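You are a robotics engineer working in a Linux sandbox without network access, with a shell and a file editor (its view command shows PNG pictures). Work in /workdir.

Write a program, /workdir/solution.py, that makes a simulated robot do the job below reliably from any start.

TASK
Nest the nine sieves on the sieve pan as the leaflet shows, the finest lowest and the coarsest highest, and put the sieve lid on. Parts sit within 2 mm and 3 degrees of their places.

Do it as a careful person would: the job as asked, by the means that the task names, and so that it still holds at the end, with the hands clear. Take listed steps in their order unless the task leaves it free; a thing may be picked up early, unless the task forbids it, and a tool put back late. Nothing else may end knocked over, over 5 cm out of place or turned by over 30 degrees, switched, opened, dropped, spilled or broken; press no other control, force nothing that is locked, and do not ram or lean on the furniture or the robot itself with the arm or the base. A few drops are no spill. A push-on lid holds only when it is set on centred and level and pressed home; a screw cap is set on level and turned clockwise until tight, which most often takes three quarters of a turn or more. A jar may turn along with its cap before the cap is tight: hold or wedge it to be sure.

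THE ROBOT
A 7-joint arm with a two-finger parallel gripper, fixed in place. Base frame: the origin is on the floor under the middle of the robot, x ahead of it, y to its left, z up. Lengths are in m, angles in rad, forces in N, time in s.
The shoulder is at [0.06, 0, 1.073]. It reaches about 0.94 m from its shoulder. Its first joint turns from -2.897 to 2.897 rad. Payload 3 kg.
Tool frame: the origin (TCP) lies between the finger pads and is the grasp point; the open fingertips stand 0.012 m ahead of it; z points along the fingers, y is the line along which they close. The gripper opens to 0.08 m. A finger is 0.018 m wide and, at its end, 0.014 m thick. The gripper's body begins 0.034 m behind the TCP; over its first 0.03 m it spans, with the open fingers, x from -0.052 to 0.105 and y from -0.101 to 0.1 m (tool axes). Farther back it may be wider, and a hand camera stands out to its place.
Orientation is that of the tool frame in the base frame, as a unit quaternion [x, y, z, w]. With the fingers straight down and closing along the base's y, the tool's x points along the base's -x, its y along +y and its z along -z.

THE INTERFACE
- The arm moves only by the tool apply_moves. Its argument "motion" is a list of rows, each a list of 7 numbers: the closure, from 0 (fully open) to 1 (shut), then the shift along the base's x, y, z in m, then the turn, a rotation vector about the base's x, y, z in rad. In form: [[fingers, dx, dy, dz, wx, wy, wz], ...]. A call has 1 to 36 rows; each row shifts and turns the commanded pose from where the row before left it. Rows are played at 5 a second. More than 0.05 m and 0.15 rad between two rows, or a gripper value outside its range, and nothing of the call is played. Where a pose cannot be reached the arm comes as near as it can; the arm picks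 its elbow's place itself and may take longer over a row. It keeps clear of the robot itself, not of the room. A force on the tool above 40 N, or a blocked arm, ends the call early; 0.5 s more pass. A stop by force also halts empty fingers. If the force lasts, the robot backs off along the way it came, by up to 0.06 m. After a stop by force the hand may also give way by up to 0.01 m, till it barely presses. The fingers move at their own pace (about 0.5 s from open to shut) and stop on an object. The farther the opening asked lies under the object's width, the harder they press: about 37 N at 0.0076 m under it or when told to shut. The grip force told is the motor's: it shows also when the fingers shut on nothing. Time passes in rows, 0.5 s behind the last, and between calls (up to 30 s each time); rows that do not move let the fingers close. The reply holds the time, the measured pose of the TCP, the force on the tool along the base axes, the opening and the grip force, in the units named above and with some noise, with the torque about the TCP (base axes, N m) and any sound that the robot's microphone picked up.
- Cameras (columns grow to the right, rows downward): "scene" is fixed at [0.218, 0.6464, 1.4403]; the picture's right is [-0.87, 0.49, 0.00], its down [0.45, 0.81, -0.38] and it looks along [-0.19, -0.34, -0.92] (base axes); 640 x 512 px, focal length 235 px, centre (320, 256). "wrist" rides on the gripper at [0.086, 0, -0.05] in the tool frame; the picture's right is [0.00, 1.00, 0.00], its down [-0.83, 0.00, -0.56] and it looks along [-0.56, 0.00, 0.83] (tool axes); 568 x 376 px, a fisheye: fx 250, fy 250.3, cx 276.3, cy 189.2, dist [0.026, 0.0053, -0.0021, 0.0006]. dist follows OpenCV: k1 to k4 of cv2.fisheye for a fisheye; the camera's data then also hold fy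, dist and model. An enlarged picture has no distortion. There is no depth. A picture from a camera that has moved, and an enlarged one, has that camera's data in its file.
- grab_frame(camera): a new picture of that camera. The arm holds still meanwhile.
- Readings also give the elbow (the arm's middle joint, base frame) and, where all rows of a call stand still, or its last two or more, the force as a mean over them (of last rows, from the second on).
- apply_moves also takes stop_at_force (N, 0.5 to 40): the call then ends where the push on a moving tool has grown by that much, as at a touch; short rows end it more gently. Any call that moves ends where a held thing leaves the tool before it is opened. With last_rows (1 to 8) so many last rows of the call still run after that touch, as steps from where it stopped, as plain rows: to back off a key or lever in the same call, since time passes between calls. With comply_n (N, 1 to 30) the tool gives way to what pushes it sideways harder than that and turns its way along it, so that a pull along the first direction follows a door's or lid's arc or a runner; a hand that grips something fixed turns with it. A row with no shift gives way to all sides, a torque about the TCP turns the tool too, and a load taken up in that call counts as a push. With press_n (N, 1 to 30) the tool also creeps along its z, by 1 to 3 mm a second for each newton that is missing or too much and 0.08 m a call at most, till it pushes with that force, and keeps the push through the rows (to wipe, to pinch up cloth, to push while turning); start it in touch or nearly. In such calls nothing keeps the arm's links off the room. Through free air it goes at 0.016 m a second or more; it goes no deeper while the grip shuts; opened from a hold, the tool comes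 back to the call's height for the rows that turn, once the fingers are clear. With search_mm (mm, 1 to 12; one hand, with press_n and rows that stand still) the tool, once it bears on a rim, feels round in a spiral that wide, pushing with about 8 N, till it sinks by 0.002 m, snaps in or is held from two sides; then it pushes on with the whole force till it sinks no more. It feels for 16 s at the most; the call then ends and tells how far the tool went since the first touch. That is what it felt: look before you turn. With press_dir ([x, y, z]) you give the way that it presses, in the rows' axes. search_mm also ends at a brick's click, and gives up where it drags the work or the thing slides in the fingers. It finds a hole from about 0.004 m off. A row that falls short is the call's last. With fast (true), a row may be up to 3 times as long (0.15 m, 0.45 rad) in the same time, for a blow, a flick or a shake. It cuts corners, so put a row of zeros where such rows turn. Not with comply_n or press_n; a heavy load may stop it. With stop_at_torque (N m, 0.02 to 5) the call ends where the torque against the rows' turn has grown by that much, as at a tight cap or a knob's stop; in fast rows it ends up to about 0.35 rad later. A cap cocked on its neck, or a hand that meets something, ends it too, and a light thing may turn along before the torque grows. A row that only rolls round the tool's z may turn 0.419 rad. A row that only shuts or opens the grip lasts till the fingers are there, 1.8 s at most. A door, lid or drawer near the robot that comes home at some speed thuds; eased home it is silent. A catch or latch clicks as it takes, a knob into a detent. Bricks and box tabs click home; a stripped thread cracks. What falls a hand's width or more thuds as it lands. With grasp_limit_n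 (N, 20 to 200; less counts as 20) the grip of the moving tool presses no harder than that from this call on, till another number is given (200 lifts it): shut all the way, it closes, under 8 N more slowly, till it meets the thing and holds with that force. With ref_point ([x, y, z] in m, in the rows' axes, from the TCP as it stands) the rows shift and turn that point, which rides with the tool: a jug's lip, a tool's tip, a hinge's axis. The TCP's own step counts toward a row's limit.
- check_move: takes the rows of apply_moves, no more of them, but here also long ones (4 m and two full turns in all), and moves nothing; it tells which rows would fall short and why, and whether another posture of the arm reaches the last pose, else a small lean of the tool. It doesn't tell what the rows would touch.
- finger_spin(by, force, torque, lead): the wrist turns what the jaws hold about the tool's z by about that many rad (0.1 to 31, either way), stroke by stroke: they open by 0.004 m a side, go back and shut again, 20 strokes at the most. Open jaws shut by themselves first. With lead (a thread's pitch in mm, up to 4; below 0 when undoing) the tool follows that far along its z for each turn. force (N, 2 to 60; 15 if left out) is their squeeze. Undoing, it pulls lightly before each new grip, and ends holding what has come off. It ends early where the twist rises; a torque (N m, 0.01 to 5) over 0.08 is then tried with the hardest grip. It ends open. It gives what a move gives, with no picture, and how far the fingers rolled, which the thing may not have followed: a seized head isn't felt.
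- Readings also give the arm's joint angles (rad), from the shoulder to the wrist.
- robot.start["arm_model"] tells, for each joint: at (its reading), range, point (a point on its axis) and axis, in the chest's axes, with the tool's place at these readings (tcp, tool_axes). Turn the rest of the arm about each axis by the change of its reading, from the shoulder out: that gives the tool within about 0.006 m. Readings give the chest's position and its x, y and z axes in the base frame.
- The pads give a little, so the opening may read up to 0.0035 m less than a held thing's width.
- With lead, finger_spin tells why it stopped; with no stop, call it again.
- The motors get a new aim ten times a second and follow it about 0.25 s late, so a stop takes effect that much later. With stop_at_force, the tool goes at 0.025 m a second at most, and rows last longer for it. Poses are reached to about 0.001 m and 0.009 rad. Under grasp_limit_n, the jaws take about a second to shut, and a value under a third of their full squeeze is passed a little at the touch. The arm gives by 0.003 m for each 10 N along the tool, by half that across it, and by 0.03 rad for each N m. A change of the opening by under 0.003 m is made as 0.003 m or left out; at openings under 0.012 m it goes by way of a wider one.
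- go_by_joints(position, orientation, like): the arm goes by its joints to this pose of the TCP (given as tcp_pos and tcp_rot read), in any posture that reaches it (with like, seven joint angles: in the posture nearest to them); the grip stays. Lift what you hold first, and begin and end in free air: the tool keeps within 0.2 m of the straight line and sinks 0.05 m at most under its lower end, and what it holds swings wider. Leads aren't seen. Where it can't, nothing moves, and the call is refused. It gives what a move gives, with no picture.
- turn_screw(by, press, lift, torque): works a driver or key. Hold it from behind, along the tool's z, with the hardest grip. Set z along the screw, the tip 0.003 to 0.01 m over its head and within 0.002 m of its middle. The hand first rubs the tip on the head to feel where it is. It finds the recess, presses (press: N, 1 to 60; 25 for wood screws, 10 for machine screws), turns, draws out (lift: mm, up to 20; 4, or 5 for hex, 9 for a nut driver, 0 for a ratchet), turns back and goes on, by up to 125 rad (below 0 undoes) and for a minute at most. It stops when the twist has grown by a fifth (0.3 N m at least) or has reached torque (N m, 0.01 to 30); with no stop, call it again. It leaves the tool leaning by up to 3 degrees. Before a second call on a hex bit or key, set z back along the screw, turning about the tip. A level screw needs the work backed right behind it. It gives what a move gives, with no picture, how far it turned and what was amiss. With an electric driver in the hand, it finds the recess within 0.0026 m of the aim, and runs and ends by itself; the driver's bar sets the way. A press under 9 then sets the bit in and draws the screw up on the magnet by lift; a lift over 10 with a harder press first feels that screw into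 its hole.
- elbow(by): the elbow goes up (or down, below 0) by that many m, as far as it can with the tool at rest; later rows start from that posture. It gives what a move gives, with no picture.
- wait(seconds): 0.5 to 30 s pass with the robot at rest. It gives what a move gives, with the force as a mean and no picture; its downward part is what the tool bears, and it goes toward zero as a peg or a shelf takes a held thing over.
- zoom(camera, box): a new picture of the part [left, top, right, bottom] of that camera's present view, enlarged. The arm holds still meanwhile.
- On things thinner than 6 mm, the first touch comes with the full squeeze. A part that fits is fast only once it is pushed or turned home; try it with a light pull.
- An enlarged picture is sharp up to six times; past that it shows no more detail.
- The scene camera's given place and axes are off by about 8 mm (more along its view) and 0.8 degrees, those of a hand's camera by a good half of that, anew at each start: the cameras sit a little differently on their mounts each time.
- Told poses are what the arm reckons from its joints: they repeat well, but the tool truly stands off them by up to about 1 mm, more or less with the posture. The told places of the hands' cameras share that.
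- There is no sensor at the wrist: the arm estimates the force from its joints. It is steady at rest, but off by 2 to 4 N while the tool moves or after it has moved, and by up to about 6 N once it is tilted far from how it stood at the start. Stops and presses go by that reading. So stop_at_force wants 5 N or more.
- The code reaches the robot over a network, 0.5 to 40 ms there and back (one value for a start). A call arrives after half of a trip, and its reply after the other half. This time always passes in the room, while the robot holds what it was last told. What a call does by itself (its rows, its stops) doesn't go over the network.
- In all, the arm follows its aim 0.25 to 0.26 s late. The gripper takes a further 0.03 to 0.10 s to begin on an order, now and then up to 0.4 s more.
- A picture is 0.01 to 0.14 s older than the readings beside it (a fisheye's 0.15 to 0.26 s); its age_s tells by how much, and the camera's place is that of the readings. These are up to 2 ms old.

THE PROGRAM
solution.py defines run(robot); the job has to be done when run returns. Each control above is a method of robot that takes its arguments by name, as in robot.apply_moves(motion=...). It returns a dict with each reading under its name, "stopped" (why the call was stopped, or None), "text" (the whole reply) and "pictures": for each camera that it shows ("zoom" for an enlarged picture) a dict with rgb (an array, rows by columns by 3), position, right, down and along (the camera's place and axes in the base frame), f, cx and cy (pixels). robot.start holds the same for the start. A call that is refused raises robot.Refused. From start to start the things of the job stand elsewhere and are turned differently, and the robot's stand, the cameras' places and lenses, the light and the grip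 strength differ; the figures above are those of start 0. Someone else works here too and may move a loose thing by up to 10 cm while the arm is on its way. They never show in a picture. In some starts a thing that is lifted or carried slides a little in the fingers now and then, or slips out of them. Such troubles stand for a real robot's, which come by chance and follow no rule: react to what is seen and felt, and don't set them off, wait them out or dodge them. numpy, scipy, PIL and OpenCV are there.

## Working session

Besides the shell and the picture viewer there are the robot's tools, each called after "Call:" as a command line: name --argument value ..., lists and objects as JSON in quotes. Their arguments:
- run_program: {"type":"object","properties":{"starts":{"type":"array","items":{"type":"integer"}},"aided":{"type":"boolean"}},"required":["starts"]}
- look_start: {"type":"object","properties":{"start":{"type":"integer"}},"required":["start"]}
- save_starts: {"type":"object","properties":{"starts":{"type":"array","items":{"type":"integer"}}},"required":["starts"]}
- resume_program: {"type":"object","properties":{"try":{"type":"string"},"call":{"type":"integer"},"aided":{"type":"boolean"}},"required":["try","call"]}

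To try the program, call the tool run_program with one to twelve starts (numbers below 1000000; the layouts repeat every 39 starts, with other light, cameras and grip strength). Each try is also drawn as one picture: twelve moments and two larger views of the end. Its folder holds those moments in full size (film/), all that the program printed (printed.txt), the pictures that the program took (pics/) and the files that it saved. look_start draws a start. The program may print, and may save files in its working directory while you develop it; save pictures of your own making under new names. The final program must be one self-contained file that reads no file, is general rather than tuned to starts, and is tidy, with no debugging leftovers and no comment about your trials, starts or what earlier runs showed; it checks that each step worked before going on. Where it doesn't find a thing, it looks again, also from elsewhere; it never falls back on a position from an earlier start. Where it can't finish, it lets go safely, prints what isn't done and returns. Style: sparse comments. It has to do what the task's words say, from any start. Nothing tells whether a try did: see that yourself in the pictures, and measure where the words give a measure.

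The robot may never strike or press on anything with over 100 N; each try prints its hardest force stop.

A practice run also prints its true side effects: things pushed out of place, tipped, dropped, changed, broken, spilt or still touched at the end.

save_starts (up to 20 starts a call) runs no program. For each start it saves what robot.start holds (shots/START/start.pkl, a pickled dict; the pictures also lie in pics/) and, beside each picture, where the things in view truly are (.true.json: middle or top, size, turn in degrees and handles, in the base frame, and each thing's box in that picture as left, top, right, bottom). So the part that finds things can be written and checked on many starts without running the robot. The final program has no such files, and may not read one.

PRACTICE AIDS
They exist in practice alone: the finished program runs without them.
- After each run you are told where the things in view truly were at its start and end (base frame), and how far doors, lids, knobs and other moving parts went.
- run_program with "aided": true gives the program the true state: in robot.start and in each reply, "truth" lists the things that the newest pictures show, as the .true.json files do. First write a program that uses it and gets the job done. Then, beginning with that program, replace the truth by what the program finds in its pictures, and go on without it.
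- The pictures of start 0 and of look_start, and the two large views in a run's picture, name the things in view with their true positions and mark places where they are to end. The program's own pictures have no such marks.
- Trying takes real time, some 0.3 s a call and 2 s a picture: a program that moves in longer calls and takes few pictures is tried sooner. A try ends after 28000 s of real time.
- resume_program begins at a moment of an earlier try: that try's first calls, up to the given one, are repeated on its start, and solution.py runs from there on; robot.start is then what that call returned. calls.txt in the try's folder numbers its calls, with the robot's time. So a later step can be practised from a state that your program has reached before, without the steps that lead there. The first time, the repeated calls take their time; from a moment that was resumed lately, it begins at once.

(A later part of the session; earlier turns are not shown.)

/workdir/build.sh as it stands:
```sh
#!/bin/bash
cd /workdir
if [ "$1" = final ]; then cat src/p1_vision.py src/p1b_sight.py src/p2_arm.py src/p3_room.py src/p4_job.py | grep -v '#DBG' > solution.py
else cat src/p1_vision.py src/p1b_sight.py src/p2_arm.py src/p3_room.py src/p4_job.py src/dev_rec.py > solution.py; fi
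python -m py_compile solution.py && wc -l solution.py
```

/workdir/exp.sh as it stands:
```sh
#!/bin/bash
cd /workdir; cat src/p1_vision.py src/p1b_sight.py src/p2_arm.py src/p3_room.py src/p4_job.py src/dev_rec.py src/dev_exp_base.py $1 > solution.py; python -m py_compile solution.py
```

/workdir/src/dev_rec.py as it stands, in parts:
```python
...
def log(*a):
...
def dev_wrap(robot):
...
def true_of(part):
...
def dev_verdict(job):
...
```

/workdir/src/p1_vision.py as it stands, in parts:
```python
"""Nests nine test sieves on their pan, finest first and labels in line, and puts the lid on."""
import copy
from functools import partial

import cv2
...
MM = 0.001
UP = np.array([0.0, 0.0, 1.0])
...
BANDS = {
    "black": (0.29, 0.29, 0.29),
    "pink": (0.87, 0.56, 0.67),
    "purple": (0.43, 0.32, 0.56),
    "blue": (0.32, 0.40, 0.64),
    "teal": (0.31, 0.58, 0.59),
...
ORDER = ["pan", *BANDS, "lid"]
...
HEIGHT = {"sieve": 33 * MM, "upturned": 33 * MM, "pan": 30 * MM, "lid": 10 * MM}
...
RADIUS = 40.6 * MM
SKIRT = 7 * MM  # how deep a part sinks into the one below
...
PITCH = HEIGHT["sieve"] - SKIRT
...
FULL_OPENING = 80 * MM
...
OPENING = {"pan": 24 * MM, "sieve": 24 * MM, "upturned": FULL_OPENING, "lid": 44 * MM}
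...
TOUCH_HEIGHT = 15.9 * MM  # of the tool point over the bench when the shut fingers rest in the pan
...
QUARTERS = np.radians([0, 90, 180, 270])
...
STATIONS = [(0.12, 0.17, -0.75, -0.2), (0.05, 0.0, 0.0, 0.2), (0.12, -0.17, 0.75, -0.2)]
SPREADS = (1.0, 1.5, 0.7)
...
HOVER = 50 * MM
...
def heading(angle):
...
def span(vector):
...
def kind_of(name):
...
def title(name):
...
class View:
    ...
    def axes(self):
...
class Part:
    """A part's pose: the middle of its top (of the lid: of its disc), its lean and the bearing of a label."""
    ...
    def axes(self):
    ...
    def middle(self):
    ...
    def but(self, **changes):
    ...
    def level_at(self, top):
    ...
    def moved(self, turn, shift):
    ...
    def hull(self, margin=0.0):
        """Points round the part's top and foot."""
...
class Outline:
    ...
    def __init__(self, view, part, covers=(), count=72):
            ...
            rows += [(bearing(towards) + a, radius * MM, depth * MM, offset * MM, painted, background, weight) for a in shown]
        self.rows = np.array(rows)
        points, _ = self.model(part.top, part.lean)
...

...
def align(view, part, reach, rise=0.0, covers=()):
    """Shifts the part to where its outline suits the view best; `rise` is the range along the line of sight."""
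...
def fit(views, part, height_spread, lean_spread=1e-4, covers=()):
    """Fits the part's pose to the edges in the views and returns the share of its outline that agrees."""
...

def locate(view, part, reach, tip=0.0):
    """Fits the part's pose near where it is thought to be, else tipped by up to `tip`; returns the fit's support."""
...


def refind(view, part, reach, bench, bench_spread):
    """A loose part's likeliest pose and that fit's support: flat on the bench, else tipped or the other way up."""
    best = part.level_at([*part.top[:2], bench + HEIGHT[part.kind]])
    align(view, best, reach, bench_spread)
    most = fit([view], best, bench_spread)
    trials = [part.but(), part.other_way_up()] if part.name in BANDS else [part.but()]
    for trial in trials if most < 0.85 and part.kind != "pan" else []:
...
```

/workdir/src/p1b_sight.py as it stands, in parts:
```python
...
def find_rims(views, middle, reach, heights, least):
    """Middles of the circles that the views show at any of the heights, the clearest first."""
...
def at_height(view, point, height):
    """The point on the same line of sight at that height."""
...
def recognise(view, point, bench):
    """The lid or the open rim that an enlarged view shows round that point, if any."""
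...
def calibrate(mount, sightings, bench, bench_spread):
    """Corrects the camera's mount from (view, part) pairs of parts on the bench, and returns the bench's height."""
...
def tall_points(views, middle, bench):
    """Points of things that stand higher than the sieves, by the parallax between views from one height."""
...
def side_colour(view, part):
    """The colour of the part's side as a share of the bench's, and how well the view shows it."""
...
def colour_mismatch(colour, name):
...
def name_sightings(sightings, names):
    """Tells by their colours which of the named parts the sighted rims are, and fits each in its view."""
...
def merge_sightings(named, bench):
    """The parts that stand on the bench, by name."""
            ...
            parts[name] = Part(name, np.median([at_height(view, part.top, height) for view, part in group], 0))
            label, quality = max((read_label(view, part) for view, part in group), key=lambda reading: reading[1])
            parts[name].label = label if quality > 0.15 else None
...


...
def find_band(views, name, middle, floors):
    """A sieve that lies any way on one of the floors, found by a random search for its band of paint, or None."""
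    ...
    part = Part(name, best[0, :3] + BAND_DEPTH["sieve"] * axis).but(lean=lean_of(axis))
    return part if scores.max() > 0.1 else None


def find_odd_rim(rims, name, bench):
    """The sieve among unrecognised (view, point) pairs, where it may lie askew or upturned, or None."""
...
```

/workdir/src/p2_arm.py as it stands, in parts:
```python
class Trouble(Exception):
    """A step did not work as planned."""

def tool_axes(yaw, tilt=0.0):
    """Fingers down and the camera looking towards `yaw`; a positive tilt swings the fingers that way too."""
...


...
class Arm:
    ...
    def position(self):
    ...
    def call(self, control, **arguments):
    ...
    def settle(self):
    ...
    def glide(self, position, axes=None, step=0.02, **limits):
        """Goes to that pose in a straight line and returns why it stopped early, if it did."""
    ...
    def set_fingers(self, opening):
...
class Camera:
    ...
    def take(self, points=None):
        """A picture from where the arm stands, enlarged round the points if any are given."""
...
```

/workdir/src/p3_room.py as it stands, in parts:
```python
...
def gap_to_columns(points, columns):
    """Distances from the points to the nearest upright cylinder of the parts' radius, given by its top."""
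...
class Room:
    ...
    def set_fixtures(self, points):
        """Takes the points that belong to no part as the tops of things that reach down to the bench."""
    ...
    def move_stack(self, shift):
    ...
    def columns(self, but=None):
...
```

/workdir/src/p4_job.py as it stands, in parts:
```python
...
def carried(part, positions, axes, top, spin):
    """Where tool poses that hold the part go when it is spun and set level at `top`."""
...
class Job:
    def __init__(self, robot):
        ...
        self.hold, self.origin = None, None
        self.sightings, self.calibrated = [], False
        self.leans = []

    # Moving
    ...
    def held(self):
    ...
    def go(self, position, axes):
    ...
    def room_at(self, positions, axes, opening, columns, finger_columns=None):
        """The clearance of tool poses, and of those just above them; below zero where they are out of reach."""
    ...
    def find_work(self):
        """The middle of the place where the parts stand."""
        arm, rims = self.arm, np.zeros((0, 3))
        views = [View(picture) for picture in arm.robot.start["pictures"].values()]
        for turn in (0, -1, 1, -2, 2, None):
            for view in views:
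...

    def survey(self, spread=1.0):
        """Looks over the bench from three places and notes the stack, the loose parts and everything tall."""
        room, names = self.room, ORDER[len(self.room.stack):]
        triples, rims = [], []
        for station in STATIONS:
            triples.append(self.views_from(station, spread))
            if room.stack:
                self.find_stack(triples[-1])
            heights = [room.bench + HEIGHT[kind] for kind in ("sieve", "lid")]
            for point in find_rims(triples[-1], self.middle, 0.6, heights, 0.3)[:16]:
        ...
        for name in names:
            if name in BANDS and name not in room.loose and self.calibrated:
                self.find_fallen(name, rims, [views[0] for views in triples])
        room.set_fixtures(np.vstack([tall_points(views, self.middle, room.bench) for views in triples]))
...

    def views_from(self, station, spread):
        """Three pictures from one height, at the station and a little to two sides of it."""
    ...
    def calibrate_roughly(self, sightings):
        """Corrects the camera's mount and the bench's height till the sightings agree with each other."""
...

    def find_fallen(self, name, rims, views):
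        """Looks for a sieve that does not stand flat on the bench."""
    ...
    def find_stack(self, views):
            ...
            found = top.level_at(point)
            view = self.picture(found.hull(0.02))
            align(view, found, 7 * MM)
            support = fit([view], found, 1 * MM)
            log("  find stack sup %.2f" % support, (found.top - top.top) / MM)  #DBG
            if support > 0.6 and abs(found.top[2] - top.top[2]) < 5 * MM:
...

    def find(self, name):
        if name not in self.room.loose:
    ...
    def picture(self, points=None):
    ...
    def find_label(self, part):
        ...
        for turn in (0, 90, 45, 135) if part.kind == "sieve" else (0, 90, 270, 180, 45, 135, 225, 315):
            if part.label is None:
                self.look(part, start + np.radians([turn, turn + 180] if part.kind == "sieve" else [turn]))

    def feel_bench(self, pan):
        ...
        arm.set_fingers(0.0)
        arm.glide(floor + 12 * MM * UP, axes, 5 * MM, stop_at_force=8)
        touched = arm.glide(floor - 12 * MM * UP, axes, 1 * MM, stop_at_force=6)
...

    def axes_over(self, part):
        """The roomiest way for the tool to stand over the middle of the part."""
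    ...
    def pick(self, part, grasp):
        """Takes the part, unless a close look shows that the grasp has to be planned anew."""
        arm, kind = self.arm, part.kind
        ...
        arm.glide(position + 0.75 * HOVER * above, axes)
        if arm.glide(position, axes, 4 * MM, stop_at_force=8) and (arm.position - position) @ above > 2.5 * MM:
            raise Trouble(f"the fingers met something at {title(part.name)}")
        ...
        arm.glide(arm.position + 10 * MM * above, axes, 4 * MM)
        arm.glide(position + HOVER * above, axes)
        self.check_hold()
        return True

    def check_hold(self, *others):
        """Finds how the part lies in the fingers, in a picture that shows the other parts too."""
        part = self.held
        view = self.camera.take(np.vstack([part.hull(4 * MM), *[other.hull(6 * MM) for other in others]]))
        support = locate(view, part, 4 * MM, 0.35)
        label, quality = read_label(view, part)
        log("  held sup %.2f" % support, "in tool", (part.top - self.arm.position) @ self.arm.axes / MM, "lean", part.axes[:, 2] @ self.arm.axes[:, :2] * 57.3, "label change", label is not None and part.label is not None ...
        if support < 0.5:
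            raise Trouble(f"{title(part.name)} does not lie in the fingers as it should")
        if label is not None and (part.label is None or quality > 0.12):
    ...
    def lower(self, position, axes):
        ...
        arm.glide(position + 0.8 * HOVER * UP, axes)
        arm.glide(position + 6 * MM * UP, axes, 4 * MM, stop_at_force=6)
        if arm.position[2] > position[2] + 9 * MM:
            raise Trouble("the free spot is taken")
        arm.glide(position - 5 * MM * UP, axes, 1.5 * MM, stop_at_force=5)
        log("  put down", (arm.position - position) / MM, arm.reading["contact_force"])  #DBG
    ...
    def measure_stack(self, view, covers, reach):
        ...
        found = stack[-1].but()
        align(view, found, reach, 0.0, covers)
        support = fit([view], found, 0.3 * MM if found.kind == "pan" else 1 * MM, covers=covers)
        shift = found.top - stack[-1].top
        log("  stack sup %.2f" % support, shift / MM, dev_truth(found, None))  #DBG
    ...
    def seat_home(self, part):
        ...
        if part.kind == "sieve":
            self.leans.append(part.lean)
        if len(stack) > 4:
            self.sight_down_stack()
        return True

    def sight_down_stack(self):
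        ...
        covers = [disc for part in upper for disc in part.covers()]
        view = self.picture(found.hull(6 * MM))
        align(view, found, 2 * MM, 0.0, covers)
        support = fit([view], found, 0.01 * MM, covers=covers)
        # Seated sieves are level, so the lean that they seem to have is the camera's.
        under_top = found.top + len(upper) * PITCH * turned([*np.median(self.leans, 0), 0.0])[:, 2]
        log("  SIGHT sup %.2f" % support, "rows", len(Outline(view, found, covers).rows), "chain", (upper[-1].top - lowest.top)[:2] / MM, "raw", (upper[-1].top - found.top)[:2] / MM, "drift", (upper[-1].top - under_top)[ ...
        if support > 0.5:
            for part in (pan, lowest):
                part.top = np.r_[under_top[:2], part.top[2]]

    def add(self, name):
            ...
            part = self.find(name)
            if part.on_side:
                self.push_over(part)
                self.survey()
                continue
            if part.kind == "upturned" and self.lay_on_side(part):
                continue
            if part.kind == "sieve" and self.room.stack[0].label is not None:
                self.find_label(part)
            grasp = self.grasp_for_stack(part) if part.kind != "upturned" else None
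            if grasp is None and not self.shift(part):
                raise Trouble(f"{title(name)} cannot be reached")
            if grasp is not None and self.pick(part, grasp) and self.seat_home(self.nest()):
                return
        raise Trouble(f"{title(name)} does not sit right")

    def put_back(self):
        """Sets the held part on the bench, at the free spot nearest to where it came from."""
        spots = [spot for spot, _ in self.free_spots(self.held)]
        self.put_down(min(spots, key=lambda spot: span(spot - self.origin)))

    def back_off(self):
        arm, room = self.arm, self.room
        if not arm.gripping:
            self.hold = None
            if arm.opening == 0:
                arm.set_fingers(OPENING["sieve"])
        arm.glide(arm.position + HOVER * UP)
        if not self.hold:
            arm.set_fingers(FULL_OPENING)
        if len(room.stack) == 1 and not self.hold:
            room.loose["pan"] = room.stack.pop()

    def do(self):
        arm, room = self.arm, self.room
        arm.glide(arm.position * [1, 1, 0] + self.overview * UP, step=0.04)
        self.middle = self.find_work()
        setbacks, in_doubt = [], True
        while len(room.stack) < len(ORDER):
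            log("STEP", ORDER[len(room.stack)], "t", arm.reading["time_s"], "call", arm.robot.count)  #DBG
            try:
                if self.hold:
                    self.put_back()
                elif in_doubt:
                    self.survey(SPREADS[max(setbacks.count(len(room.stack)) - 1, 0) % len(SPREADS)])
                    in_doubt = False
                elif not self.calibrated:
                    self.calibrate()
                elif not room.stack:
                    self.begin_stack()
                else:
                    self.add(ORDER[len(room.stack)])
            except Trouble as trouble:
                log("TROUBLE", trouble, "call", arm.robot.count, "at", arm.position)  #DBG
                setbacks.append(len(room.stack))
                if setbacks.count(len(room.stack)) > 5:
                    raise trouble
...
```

View /workdir/tmp/a.png

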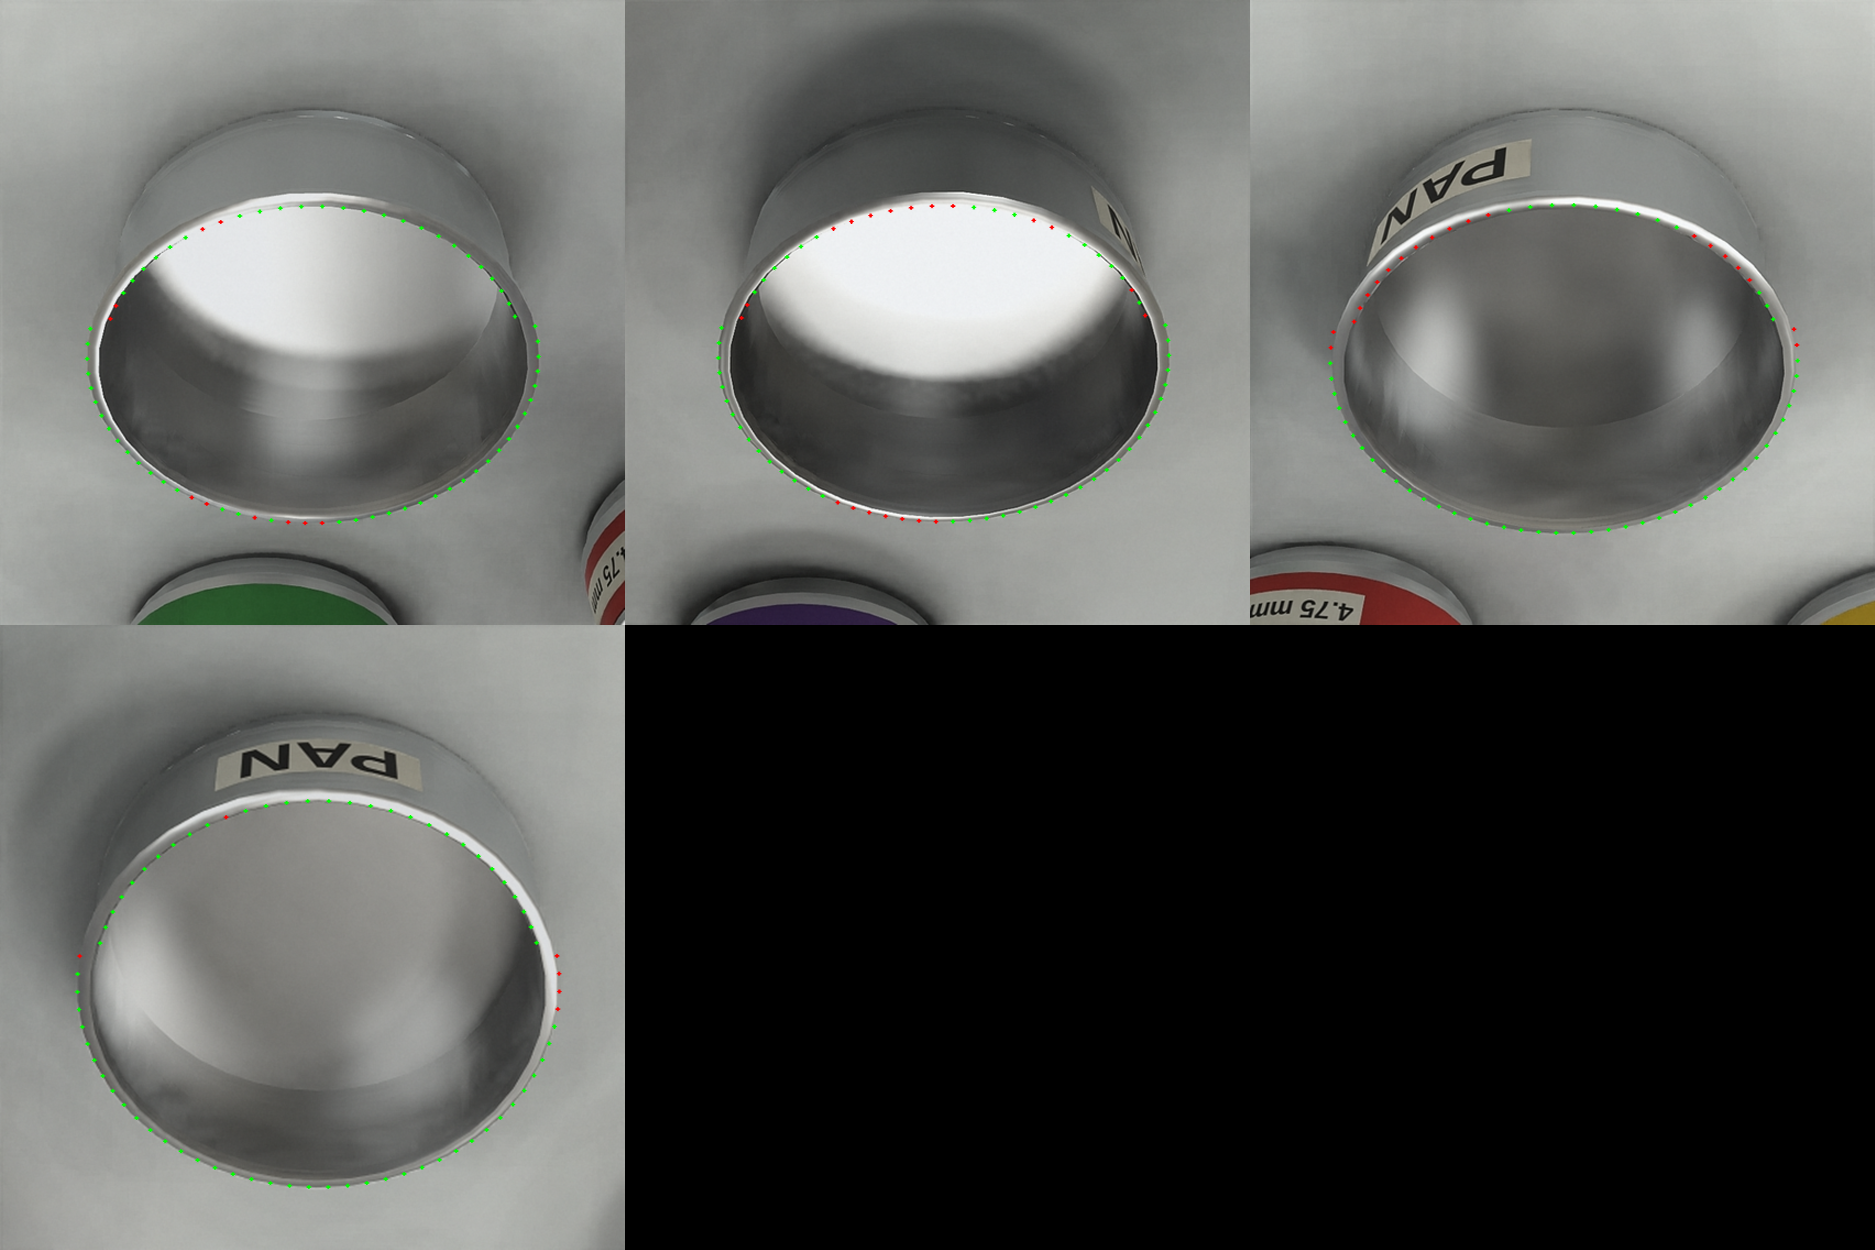

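```bash
cd /workdir/tmp && python - <<'E'
from ed import *
sub(p1,'self.rows = np.array(rows)','self.rows = np.reshape(rows, (-1, 7))')
sub(p1,'''def locate(view, part, reach, tip=0.0):''','''def fit_level(view, part, reach, height_spread, covers=()):
    """Fits a level part near where it is thought to be. Highlights can mislead, so a poor fit gets fresh starts."""
    align(view, part, reach, height_spread * (height_spread > 1 * MM), covers)
    start, most = part.top, 0.0
    for shift in [np.zeros(3), *1.2 * MM * heading(QUARTERS)]:
        trial = part.but(top=start + shift)
        support = fit([view], trial, height_spread, covers=covers)
        if support > most + 0.05:
            part.top, most = trial.top, support
        if most > 0.8:
            break
    return most


def locate(view, part, reach, tip=0.0):''')
sub(p1,'''    align(view, best, reach, bench_spread)
    most = fit([view], best, bench_spread)
''','''    most = fit_level(view, best, reach, bench_spread)
''')
sub(p4,'''            view = self.picture(found.hull(0.02))
            align(view, found, 7 * MM)
            support = fit([view], found, 1 * MM)
''','''            support = fit_level(self.picture(found.hull(0.02)), found, 7 * MM, 1 * MM)
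''')
sub(p4,'''        align(view, found, reach, 0.0, covers)
        support = fit([view], found, 0.3 * MM if found.kind == "pan" else 1 * MM, covers=covers)
''','''        support = fit_level(view, found, reach, 0.3 * MM if found.kind == "pan" else 1 * MM, covers)
''')
sub(p4,'''        view = self.picture(found.hull(6 * MM))
        align(view, found, 2 * MM, 0.0, covers)
        support = fit([view], found, 0.01 * MM, covers=covers)
''','''        view = self.picture(found.hull(6 * MM))
        support = fit_level(view, found, 1.5 * MM, 0.01 * MM, covers)
''')
sub(p4,'''        if support > 0.5:
            for part in (pan, lowest):
                part.top = np.r_[under_top[:2], part.top[2]]
''','''        shift = (under_top - lowest.top) * [1, 1, 0]
        if support > 0.6:
            pan.top, lowest.top = pan.top + shift, lowest.top + shift
''')
sub(p4,'''            self.leans.append(part.lean)
        if len(stack) > 4:
            self.sight_down_stack()
''','''            self.leans.append(part.lean)
            if len(stack) > 4:
                self.sight_down_stack()
''')
sub(p1b,'scores.max() > 0.1 else','scores.max() > 0.2 else')

# slides
between(p4,'    def check_hold(self','        label, quality','''    def check_hold(self, *others):
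        """Finds how the part lies in the fingers, in a picture that shows the other parts too."""
        for reach in (4 * MM, 18 * MM):
            part = self.held
            view = self.camera.take(np.vstack([part.hull(reach), *[other.hull(6 * MM) for other in others]]))
            support = locate(view, part, reach, 0.35)
            if support > 0.65:
                break
''')
sub(p4,'''        arm.glide(position + HOVER * above, axes)
        self.check_hold()
        return True
''','''        arm.glide(position + HOVER * above, axes)
        taken = self.held
        self.check_hold()
        slid = np.linalg.norm(self.held.top - taken.top) > 5 * MM
        if slid and part.top[2] < self.room.bench + HEIGHT[part.kind] + 3 * MM:
            log("  SLID")  #DBG
            self.set_down(part.top)
            return False
        return True
''')
sub(p4,'''        """Takes the part, unless a close look shows that the grasp has to be planned anew."""''','''        """Takes the part, unless a close look shows that the grasp has to be planned anew or that it has slid."""''')
sub(p4,'''        self.check_hold()
        self.lower(*carried(self.held, self.arm.position, self.arm.axes, spot, 0.0))
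        self.measure(self.release())
''','''        self.check_hold()
        self.set_down(spot)

    def set_down(self, spot):
        self.lower(*carried(self.held, self.arm.position, self.arm.axes, spot, 0.0))
        self.measure(self.release())
''')
sub(p4,'arm.glide(position + 6 * MM * UP, axes, 4 * MM, stop_at_force=6)','arm.glide(position + 6 * MM * UP, axes, 4 * MM, stop_at_force=9)')
sub(p4,'arm.glide(position - 5 * MM * UP, axes, 1.5 * MM, stop_at_force=5)','arm.glide(position - 4 * MM * UP, axes, 1.5 * MM, stop_at_force=6)')
sub(p4,'if arm.glide(position, axes, 4 * MM, stop_at_force=8) and','if arm.glide(position, axes, 4 * MM, stop_at_force=9) and')

# bench touch
between(p4,'        arm.glide(floor + 12 * MM * UP, axes, 5 * MM','    def axes_over','''        arm.glide(floor + 12 * MM * UP, axes, 5 * MM, stop_at_force=9)
        heights = [np.inf]
        while len(heights) < 5 and arm.glide(floor - 12 * MM * UP, axes, 1 * MM, stop_at_force=6):
            arm.settle()
            heights.append(arm.position[2])
            log("  touch %.1f" % (heights[-1] / MM), arm.reading["contact_force"])  #DBG
            if abs(heights[-1] - heights[-2]) < 1 * MM and heights[-1] < floor[2] + 11 * MM:
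                arm.glide(floor + (HOVER + 10 * MM) * UP, axes)
                arm.set_fingers(FULL_OPENING)
                return np.mean(heights[-2:]) - TOUCH_HEIGHT
            arm.glide(arm.position + 5 * MM * UP, axes)
        raise Trouble("the pan's floor is not where it seemed")

''')
sub(p4,'''            if part.label is None:
                self.look(part, start''','''            if part.label is None and part.kind != "upturned":
                self.look(part, start''')
between(p4,'            if part.on_side:\n                self.push_over','        raise Trouble(f"{title(name)} does not sit right")','''            if part.on_side:
                self.push_over(part)
                self.survey()
                continue
            if part.kind == "sieve" and self.room.stack[0].label is not None:
                self.find_label(part)
            if part.kind == "upturned":
                handled = self.lay_on_side(part)
            else:
                grasp = self.grasp_for_stack(part)
                handled = grasp is not None
                if handled and self.pick(part, grasp) and self.seat_home(self.nest()):
                    return
            if not (handled or self.shift(part)):
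                raise Trouble(f"{title(name)} cannot be reached")
''')
E
cd .. && ./build.sh && cd tmp && cat > t27.py <<'E'
from data import *
import time
G=shots('022_start28'); ims=[]
for g in G:
    if g['n']==113:
        v=g['view']()
        for d in np.random.default_rng(0).normal(0,1e-3,(8,3))*[1,1,0]:
            p=S.Part('pan',[.6401,.1003,.771]+d); f,s=S.refind(v,p,7*MM,.7403,.5*MM); print(g['n'],round(s,2),f.top*1000)
    if g['n']==613:
        v=g['view'](); t=g['truth']['yellow sieve']; p=S.Part('yellow',[*t['centre'][:2],.8225]); t0=time.time(); print(S.locate(v,p,18*MM,.35),p.top*1000,p.lean,t,time.time()-t0)
E
python t27.py
```

```text
1717 solution.py
113 0.92 [639.22  99.81 771.33]
113 0.92 [639.22  99.81 771.34]
113 0.92 [639.22  99.81 771.33]
113 0.92 [639.22  99.81 771.34]
113 0.92 [639.22  99.81 771.34]
113 0.92 [639.22  99.81 771.34]
113 0.92 [639.22  99.81 771.33]
113 0.92 [639.22  99.81 771.34]
0.992462311557789 [511.06   2.72 812.9 ] [ 0. -0.] {'name': 'yellow sieve', 'centre': [0.511, 0.002, 0.795], 'size': [0.081, 0.08, 0.033], 'yaw': -98.0, 'tilt': 0, 'foot_top_z': [0.779, 0.812]} 0.0639650821685791
```

```bash
cd /workdir/tmp && python - <<'E'
from ed import *
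between(p1b,'def find_odd_rim',None,'''def find_askew(name, guesses, bench):
    """The part, lying askew or upturned, at the likeliest of the (view, top) guesses, or None."""
    best, most = None, 0.6
    for view, top in guesses:
        part, support = refind(view, Part(name, top), 12 * MM, bench, 1 * MM)
        colour, shown = side_colour(view, part)
        log("  odd rim", name, top / MM, part.kind, "sup %.2f" % support, part.top / MM, np.degrees(part.lean), "colour %.2f shown %.2f" % (colour_mismatch(colour, name), shown))  #DBG
        if support > most and (name == "lid" or shown and colour_mismatch(colour, name) < 0.25):
            best, most = part, support
        if most > 0.85:
            break
    return best
''')
between(p4,'    def find_fallen','    def find(self','''    def find_fallen(self, name, rims, tops, views):
        """Looks for a part that lies askew or upturned on the bench, on the stack or on a sieve, or on its side."""
        room, height = self.room, HEIGHT[kind_of(name)]
        floors = [room.bench, room.bench + HEIGHT["sieve"] - SKIRT / 2]
        unexplained = [(view, point) for view, point in rims if gap_to_columns(point, room.columns()) > 0]
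        guesses = [(view, at_height(view, point, floors[0] + height)) for view, point in unexplained]
        guesses += [(view, room.stack[-1].top + (height - SKIRT / 2) * UP) for view in tops]
        part = find_askew(name, guesses, room.bench)
        if not part and name in BANDS:
            guesses = [(view, at_height(view, point, floors[1] + height)) for view, point in rims]
            part = find_band(views, name, self.middle, floors) or find_askew(name, guesses, room.bench)
        if part:
            room.loose[name] = part
            log("  fallen", name, part.kind, part.middle / MM, part.axes[:, 2], true_of(part))  #DBG

    def find_stack(self, views):
        """Follows the stack if the views show that it has been moved, and returns a closer view of its top."""
        top = self.room.stack[-1]
        found = top.level_at([*find_rims(views, top.top, 0.16, [top.top[2]], 0.3), top.top][0])
        view = self.picture(np.r_[found.hull(0.02), found.hull(0.02) + PITCH * UP])
        support = fit_level(view, found, 7 * MM, 1 * MM)
        log("  find stack sup %.2f" % support, (found.top - top.top) / MM)  #DBG
        if support > 0.6 and abs(found.top[2] - top.top[2]) < 5 * MM:
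            self.room.move_stack((found.top - top.top) * [1, 1, 0])
        return view

''')
sub(p4,'''            if room.stack:
                self.find_stack(triples[-1])
''','''            if room.stack:
                tops.append(self.find_stack(triples[-1]))
''')
sub(p4,'triples, rims = [], []','triples, rims, tops = [], [], []')
sub(p4,'''            if name in BANDS and name not in room.loose and self.calibrated:
                self.find_fallen(name, rims, [views[0] for views in triples])''','''            if name not in room.loose and room.stack:
                self.find_fallen(name, rims, tops, [views[0] for views in triples])''')
sub(p4,'''                    self.add(ORDER[len(room.stack)])
''','''                    self.add(ORDER[len(room.stack)])
                    in_doubt = len(room.stack) + len(room.loose) < len(ORDER)
''')
E
grep -n "def find_stack" ../src/p4_job.py; sed -n '/def back_off/,$p' ../src/p4_job.py
```

```text
176:    def find_stack(self, views):
    def back_off(self):
        arm, room = self.arm, self.room
        if not arm.gripping:
            self.hold = None
            if arm.opening == 0:
                arm.set_fingers(OPENING["sieve"])
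        arm.glide(arm.position + HOVER * UP)
        if not self.hold:
            arm.set_fingers(FULL_OPENING)
        if len(room.stack) == 1 and not self.hold:
            room.loose["pan"] = room.stack.pop()

    def do(self):
        arm, room = self.arm, self.room
        arm.glide(arm.position * [1, 1, 0] + self.overview * UP, step=0.04)
        self.middle = self.find_work()
        setbacks, in_doubt = [], True
        while len(room.stack) < len(ORDER):
            log("STEP", ORDER[len(room.stack)], "t", arm.reading["time_s"], "call", arm.robot.count)  #DBG
            try:
                if self.hold:
                    self.put_back()
                elif in_doubt:
                    self.survey(SPREADS[max(setbacks.count(len(room.stack)) - 1, 0) % len(SPREADS)])
                    in_doubt = False
                elif not self.calibrated:
                    self.calibrate()
                elif not room.stack:
                    self.begin_stack()
                else:
                    self.add(ORDER[len(room.stack)])
                    in_doubt = len(room.stack) + len(room.loose) < len(ORDER)
            except Trouble as trouble:
                log("TROUBLE", trouble, "call", arm.robot.count, "at", arm.position)  #DBG
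                setbacks.append(len(room.stack))
                if setbacks.count(len(room.stack)) > 5:
                    raise trouble
                self.back_off()
                in_doubt = True
        arm.glide(arm.position + HOVER * UP)
        dev_verdict(self)  #DBG


def run(robot):
    robot = dev_wrap(robot)  #DBG
    try:
        Job(robot).do()
    except Trouble as trouble:
        print("Not done:", trouble)
```

```bash
cd /workdir/tmp && python - <<'E'
from ed import *
between(p4,'    def survey(self','    def views_from','''    def survey(self):
        """Looks over the bench from three places and notes the stack, the loose parts and everything tall."""
        room = self.room
        spread = SPREADS[max(self.setbacks.count(len(room.stack)) - 1, 0) % len(SPREADS)]
        names = ORDER[len(room.stack):] if len(room.stack) > 1 else ORDER
        triples, rims, tops = [], [], []
        for station in STATIONS:
            triples.append(self.views_from(station, spread))
            if "pan" not in names:
                self.find_stack(triples[-1])
            for top in room.stack[-1:]:
                tops.append(self.picture(np.r_[top.hull(0.02), top.hull(0.02) + PITCH * UP]))
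            heights = [room.bench + HEIGHT[kind] for kind in ("sieve", "lid")]
            for point in find_rims(triples[-1], self.middle, 0.6, heights, 0.3)[:16]:
                if "pan" in names or span(point - room.stack[0].top) > RADIUS:
                    rims.append((self.picture(Part("pan", point).hull(0.025)), point))
        sightings = [(view, part) for view, point in rims if (part := recognise(view, point, room.bench))]
        if not self.calibrated:
            self.calibrate_roughly(sightings)
        self.sightings = name_sightings(sightings, names)
        room.loose = merge_sightings(self.sightings, room.bench)
        log("survey", len(sightings), "bench %.1f" % (room.bench / MM), "mount", self.camera.mount / MM, "missing", [n for n in names if n not in room.loose], "labels", sum(p.label is not None for p in room.loose.values()))  #DBG
        for name in names:
            if name not in ("pan", *room.loose) and self.calibrated:
                self.find_fallen(name, rims, tops, [views[0] for views in triples])
        if "pan" in room.loose:
            room.stack.clear()
        room.set_fixtures(np.vstack([tall_points(views, self.middle, room.bench) for views in triples]))
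        if self.area is None:
            if len(room.loose) < 8:
                raise Trouble("too few of the parts are to be seen")
            self.area = Delaunay([part.top[:2] for part in room.loose.values()])
        self.in_doubt = False

''')
between(p4,'    def find_stack(self','    def find(self','''    def find_stack(self, views):
        """Follows the stack if the views show that it has been moved."""
        top = self.room.stack[-1]
        for point in sorted(find_rims(views, top.top, 0.16, [top.top[2]], 0.3)[:5], key=lambda point: span(point - top.top)):
            found = top.level_at(point)
            support = fit_level(self.picture(found.hull(0.02)), found, 7 * MM, 1 * MM)
            log("  find stack sup %.2f" % support, (found.top - top.top) / MM)  #DBG
            if support > 0.6 and abs(found.top[2] - top.top[2]) < 5 * MM:
                return self.room.move_stack((found.top - top.top) * [1, 1, 0])

''')
sub(p4,'''        self.sightings, self.calibrated = [], False
        self.leans = []
''','''        self.sightings, self.leans, self.setbacks = [], [], []
        self.calibrated, self.in_doubt, self.interrupted = False, True, False
''')
between(p4,'    def put_back(self',None,'''    def put_back(self):
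        """Sets the held part on the bench, at the free spot nearest to where it came from."""
        spots = [spot for spot, _ in self.free_spots(self.held)]
        if not spots:
            raise Trouble(f"there is no free spot for {title(self.held.name)}")
        self.put_down(min(spots, key=lambda spot: span(spot - self.origin)))

    def back_off(self):
        """Gets clear of whatever the hand was at, and empties it."""
        arm = self.arm
        if not arm.gripping:
            self.hold = None
            if arm.opening == 0:
                arm.set_fingers(OPENING["sieve"])
        arm.glide(arm.position + HOVER * UP)
        if self.hold:
            self.put_back()
        arm.set_fingers(FULL_OPENING)
        self.interrupted = False

    def let_go(self):
        """Leaves what is held on a free spot, or failing that on whatever is under it."""
        arm = self.arm
        with suppress(*MISHAPS):
            self.back_off()
        if arm.gripping:
            with suppress(*MISHAPS):
                arm.glide([*arm.position[:2], self.room.bench + 0.02], None, 5 * MM, stop_at_force=9)
                self.release()

    def step(self):
        room = self.room
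        if self.interrupted:
            self.back_off()
        elif self.middle is None:
            self.middle = self.find_work()
        elif self.in_doubt:
            self.survey()
        elif not self.calibrated:
            self.calibrate()
        elif not room.stack:
            self.begin_stack()
        else:
            self.add(ORDER[len(room.stack)])
            self.in_doubt = len(room.stack) + len(room.loose) < len(ORDER)

    def do(self):
        """Does the job and returns None, or else what stopped it."""
        arm, stack = self.arm, self.room.stack
        while len(stack) < len(ORDER):
            log("STEP", ORDER[len(stack)], "t", arm.reading["time_s"], "call", arm.robot.count)  #DBG
            try:
                self.step()
            except MISHAPS as trouble:
                log("TROUBLE", trouble, "call", arm.robot.count, "at", arm.position, "" if isinstance(trouble, Trouble) else __import__("traceback").format_exc())  #DBG
                self.setbacks.append(len(stack))
                self.interrupted = self.in_doubt = True
                if self.setbacks.count(len(stack)) > 6:
                    self.let_go()
                    return trouble
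        arm.glide(arm.position + HOVER * UP)
        dev_verdict(self)  #DBG


def run(robot):
    robot = dev_wrap(robot)  #DBG
    job = Job(robot)
    trouble = job.do()
    if trouble:
        left = ", ".join(map(title, ORDER[max(len(job.room.stack), 1):]))
        print(f"Not done, as {trouble}. Still to go on the stack: {left}.")
''')
sub(p4,'''        arm, rims = self.arm, np.zeros((0, 3))
''','''        arm, rims = self.arm, np.zeros((0, 3))
        arm.glide([*arm.position[:2], self.overview], step=0.04)
''')
sub(p2,'''def tool_axes(''','''# A picture in which nothing can be fitted is a setback like any other.
MISHAPS = (Trouble, ValueError, IndexError, cv2.error)


def tool_axes(''')
sub(p1,'import copy\n','import copy\nfrom contextlib import suppress\n')
E
cd .. && ./build.sh && cat > tmp/e2.py <<'E'


_nest, _push, _dropped = Job.nest, Job.push_over, set()


def _dropping_nest(self):
    """Practice only: leaves some parts lying badly on purpose, to exercise the recovery."""
    held, arm, room = self.held, self.arm, self.room
    name = held.name
    how = {"pink": "lean", "blue": "side", "green": "on", "orange": "stack", "lid": "stack"}.get(name)
    if not how or name in _dropped:
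        return _nest(self)
    _dropped.add(name)
    dice = np.random.default_rng(int(abs(self.middle[0]) * 1e5) + ORDER.index(name))
    others = [p for p in room.loose.values() if p.kind == "sieve"]
    spots = [s for s, _ in self.free_spots(held)][:5]
    for _ in range(300):
        way = heading(dice.uniform(-np.pi, np.pi))
        axes = tool_axes(dice.uniform(-np.pi, np.pi), -1.35 if how == "side" else 0.0)
        if how == "side":
            spot = spots[dice.integers(len(spots))] + 16 * MM * UP
        elif how == "stack":
            spot = room.stack[-1].top + dice.uniform(0.004, 0.014) * way + (HEIGHT[held.kind] / 2 + 8 * MM) * UP
        else:
            other = others[dice.integers(len(others))]
            spot = other.top + (dice.uniform(0.045, 0.065) if how == "lean" else dice.uniform(0.002, 0.025)) * way + 22 * MM * UP
            if how == "lean" and gap_to_columns(spot - 0.04 * UP, room.columns(but=other.name)) < 0.05:
                continue
        position = spot - axes @ arm.axes.T @ (held.middle - arm.position)
        if self.room_at(position[None], axes[None], 0.03, room.columns(), [])[0] > (0.002 if how == "side" else 0.015):
            break
    else:
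        log("NO DROP", how)
        return _nest(self)
    self.go(position + 0.05 * UP, axes)
    arm.glide(position, axes, 0.005, stop_at_force=9)
    arm.set_fingers(OPENING[held.kind])
    arm.glide(position - 0.05 * axes[:, 2], axes)
    arm.call("wait", seconds=2)
    self.camera.take()
    log("DROPPED", name, how, spot, true_of(held), "call", arm.robot.count)
    raise Trouble("dropped on purpose")


Job.nest = _dropping_nest
E
./exp.sh tmp/e2.py
```

```text
1756 solution.py
```

Call:
run_program --starts '[26,31,32,33,22]' --aided true

```text
start 26: the program ran to its end; ended at 795 s after 827 calls; force stops 0; side effects: none; picture: runs/023_start26/film.png
truly, at the start (base frame, m): sieve pan middle [0.452, 0.471, 0.755], turned -24.0 degrees; black sieve middle [0.588, 0.229, 0.756], turned 119.0 degrees; pink sieve middle [0.265, 0.721, 0.756], turned 162.0 degrees; purple sieve middle [0.649, 0.373, 0.756], turned 153.0 degrees; blue sieve middle [0.264, 0.366, 0.756], turned -75.0 degrees; teal sieve middle [0.386, 0.246, 0.756], turned 27.0 degrees; green sieve middle [0.39, 0.612, 0.756], turned -15.0 degrees; yellow sieve middle [0.486, 0.348, 0.756], turned -40.0 degrees; orange sieve middle [0.152, 0.596, 0.756], turned 118.0 degrees; red sieve middle [0.282, 0.528, 0.756], turned -39.0 degrees; sieve lid middle [0.473, 0.152, 0.754], turned -163.0 degrees
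truly, at the end (base frame, m): sieve pan middle [0.452, 0.471, 0.755], turned -24.0 degrees; black sieve middle [0.452, 0.471, 0.779], turned 156.0 degrees; pink sieve middle [0.452, 0.471, 0.987], turned 156.0 degrees; purple sieve middle [0.452, 0.471, 0.831], turned 156.0 degrees; blue sieve middle [0.452, 0.471, 0.857], turned -24.0 degrees; teal sieve middle [0.452, 0.471, 0.883], turned -24.0 degrees; green sieve middle [0.452, 0.471, 0.909], turned 156.0 degrees; yellow sieve middle [0.453, 0.472, 0.935], turned -24.0 degrees; orange sieve middle [0.452, 0.471, 0.961], turned -24.0 degrees; red sieve middle [0.452, 0.471, 0.805], turned -24.0 degrees; sieve lid middle [0.452, 0.472, 1.011], turned 46.0 degrees; sieve leaflet middle [0.661, 0.615, 0.873], turned -43.0 degrees

start 31: the program ran to its end; ended at 1073 s after 1134 calls; force stops 0; side effects: none; picture: runs/023_start31/film.png
truly, at the start (base frame, m): sieve pan middle [0.222, 0.416, 0.755], turned 55.0 degrees; black sieve middle [0.499, 0.217, 0.756], turned -121.0 degrees; pink sieve middle [0.056, 0.423, 0.756], turned 76.0 degrees; purple sieve middle [0.476, 0.473, 0.756], turned 101.0 degrees; blue sieve middle [0.197, 0.716, 0.756], turned 169.0 degrees; teal sieve middle [0.271, 0.242, 0.756], turned -2.0 degrees; green sieve middle [0.371, 0.582, 0.756], turned 118.0 degrees; yellow sieve middle [0.337, 0.37, 0.756], turned 61.0 degrees; orange sieve middle [0.009, 0.592, 0.756], turned 21.0 degrees; red sieve middle [0.155, 0.56, 0.756], turned -158.0 degrees; sieve lid middle [0.353, 0.159, 0.754], turned 48.0 degrees
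truly, at the end (base frame, m): sieve pan middle [0.222, 0.416, 0.755], turned 55.0 degrees; black sieve middle [0.222, 0.417, 0.779], turned -125.0 degrees; pink sieve middle [0.222, 0.418, 0.987], turned 55.0 degrees; purple sieve middle [0.223, 0.418, 0.831], turned 55.0 degrees; blue sieve middle [0.223, 0.418, 0.857], turned -125.0 degrees; teal sieve middle [0.222, 0.418, 0.883], turned 55.0 degrees; green sieve middle [0.222, 0.418, 0.909], turned 55.0 degrees; yellow sieve middle [0.222, 0.418, 0.935], turned 55.0 degrees; orange sieve middle [0.222, 0.418, 0.961], turned -125.0 degrees; red sieve middle [0.222, 0.417, 0.805], turned -125.0 degrees; sieve lid middle [0.222, 0.418, 1.011], turned -80.0 degrees

start 32: the program ran to its end; ended at 765 s after 874 calls; force stops 0; side effects: none; picture: runs/023_start32/film.png
truly, at the start (base frame, m): sieve pan middle [0.441, 0.242, 0.755], turned 50.0 degrees; black sieve middle [0.751, 0.076, 0.756], turned -37.0 degrees; pink sieve middle [0.303, 0.269, 0.756], turned 45.0 degrees; purple sieve middle [0.84, 0.153, 0.756], turned 170.0 degrees; blue sieve middle [0.543, 0.567, 0.756], turned -16.0 degrees; teal sieve middle [0.548, 0.036, 0.756], turned -125.0 degrees; green sieve middle [0.7, 0.294, 0.756], turned -99.0 degrees; yellow sieve middle [0.581, 0.164, 0.756], turned 35.0 degrees; orange sieve middle [0.384, 0.429, 0.756], turned 124.0 degrees; red sieve middle [0.536, 0.324, 0.756], turned 14.0 degrees; sieve lid middle [0.775, -0.071, 0.754], turned 83.0 degrees; height gauge middle [0.35, 0.774, 1.057], turned 135.0 degrees; height gauge probe middle [0.368, 0.792, 1.11], slid to 0.0 (shut 0.0, open 0.075)
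truly, at the end (base frame, m): sieve pan middle [0.442, 0.242, 0.755], turned 50.0 degrees; black sieve middle [0.442, 0.242, 0.779], turned 50.0 degrees; pink sieve middle [0.787, 0.132, 0.774], turned 92.0 degrees; purple sieve middle [0.841, 0.153, 0.756], turned 170.0 degrees; blue sieve middle [0.543, 0.567, 0.756], turned -16.0 degrees; teal sieve middle [0.548, 0.036, 0.756], turned -125.0 degrees; green sieve middle [0.7, 0.294, 0.756], turned -99.0 degrees; yellow sieve middle [0.658, -0.016, 0.756], turned 34.0 degrees; orange sieve middle [0.384, 0.429, 0.756], turned 124.0 degrees; red sieve middle [0.658, 0.105, 0.756], turned -41.0 degrees; sieve lid middle [0.775, -0.071, 0.754], turned 83.0 degrees; blue lead middle [0.872, -0.264, 0.743]; yellow lead middle [0.932, -0.204, 0.743]
truly, parts that move: height gauge probe slides from 0 (shut) to 75 (open) mm: 0 at the start, 0 to 0 on the way, 0 at the end
Not done, as the purple sieve is not where it was. Still to go on the stack: the purple sieve, the blue sieve, the teal sieve, the green sieve, the yellow sieve, the orange sieve, the red sieve, the lid.

start 33: the program ran to its end; ended at 1370 s after 1555 calls; force stops 0; side effects: none; picture: runs/023_start33/film.png
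truly, at the start (base frame, m): sieve pan middle [0.338, 0.507, 0.755], turned -28.0 degrees; black sieve middle [0.623, 0.377, 0.756], turned -133.0 degrees; pink sieve middle [0.106, 0.475, 0.756], turned -27.0 degrees; purple sieve middle [0.49, 0.464, 0.756], turned 106.0 degrees; blue sieve middle [0.17, 0.766, 0.756], turned 39.0 degrees; teal sieve middle [0.241, 0.417, 0.756], turned -134.0 degrees; green sieve middle [0.257, 0.684, 0.756], turned 89.0 degrees; yellow sieve middle [0.384, 0.362, 0.756], turned -52.0 degrees; orange sieve middle [0.035, 0.667, 0.756], turned -8.0 degrees; red sieve middle [0.199, 0.554, 0.756], turned -109.0 degrees; sieve lid middle [0.479, 0.235, 0.754], turned 116.0 degrees
truly, at the end (base frame, m): sieve pan middle [0.397, 0.49, 0.78], turned -110.0 degrees; black sieve middle [0.423, 0.48, 0.78], turned -110.0 degrees; pink sieve middle [0.468, 0.464, 0.78], turned -101.0 degrees; purple sieve middle [0.496, 0.453, 0.781], turned 103.0 degrees; blue sieve middle [0.549, 0.438, 0.78], turned -101.0 degrees; teal sieve middle [0.574, 0.429, 0.781], turned 84.0 degrees; green sieve middle [0.602, 0.418, 0.781], turned -62.0 degrees; yellow sieve middle [0.032, 0.663, 0.756], turned -30.0 degrees; orange sieve middle [0.077, 0.627, 0.774], turned 62.0 degrees; red sieve middle [0.098, 0.497, 0.756], turned -28.0 degrees; sieve lid middle [0.479, 0.235, 0.754], turned 116.0 degrees
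Not done, as the free spot is taken. Still to go on the stack: the orange sieve, the red sieve, the lid.

start 22: the program ran to its end; ended at 987 s after 1018 calls; force stops 0; side effects: none; picture: runs/023_start22/film.png
truly, at the start (base frame, m): sieve pan middle [0.727, 0.165, 0.755], turned -122.0 degrees; black sieve middle [0.753, -0.226, 0.756], turned 178.0 degrees; pink sieve middle [0.594, 0.274, 0.756], turned 60.0 degrees; purple sieve middle [0.84, 0.017, 0.756], turned -126.0 degrees; blue sieve middle [0.85, 0.386, 0.756], turned 81.0 degrees; teal sieve middle [0.584, 0.062, 0.756], turned -169.0 degrees; green sieve middle [0.729, 0.29, 0.756], turned -80.0 degrees; yellow sieve middle [0.708, 0.018, 0.756], turned -103.0 degrees; orange sieve middle [0.67, 0.452, 0.756], turned -13.0 degrees; red sieve middle [0.847, 0.179, 0.756], turned 4.0 degrees; sieve lid middle [0.608, -0.115, 0.754], turned 31.0 degrees
truly, at the end (base frame, m): sieve pan middle [0.729, 0.165, 0.755], turned -122.0 degrees; black sieve middle [0.729, 0.165, 0.779], turned 58.0 degrees; pink sieve middle [0.73, 0.165, 0.805], turned -122.0 degrees; purple sieve middle [0.73, 0.166, 0.831], turned -122.0 degrees; blue sieve middle [0.73, 0.166, 0.857], turned 58.0 degrees; teal sieve middle [0.73, 0.165, 0.883], turned -122.0 degrees; green sieve middle [0.731, 0.165, 0.909], turned 58.0 degrees; yellow sieve middle [0.731, 0.165, 0.935], turned -122.0 degrees; orange sieve middle [0.731, 0.165, 0.961], turned 58.0 degrees; red sieve middle [0.73, 0.165, 0.987], turned -122.0 degrees; sieve lid middle [0.73, 0.166, 1.011], turned 108.0 degrees; sieve leaflet middle [1.066, 0.15, 0.873], turned -103.0 degrees
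```

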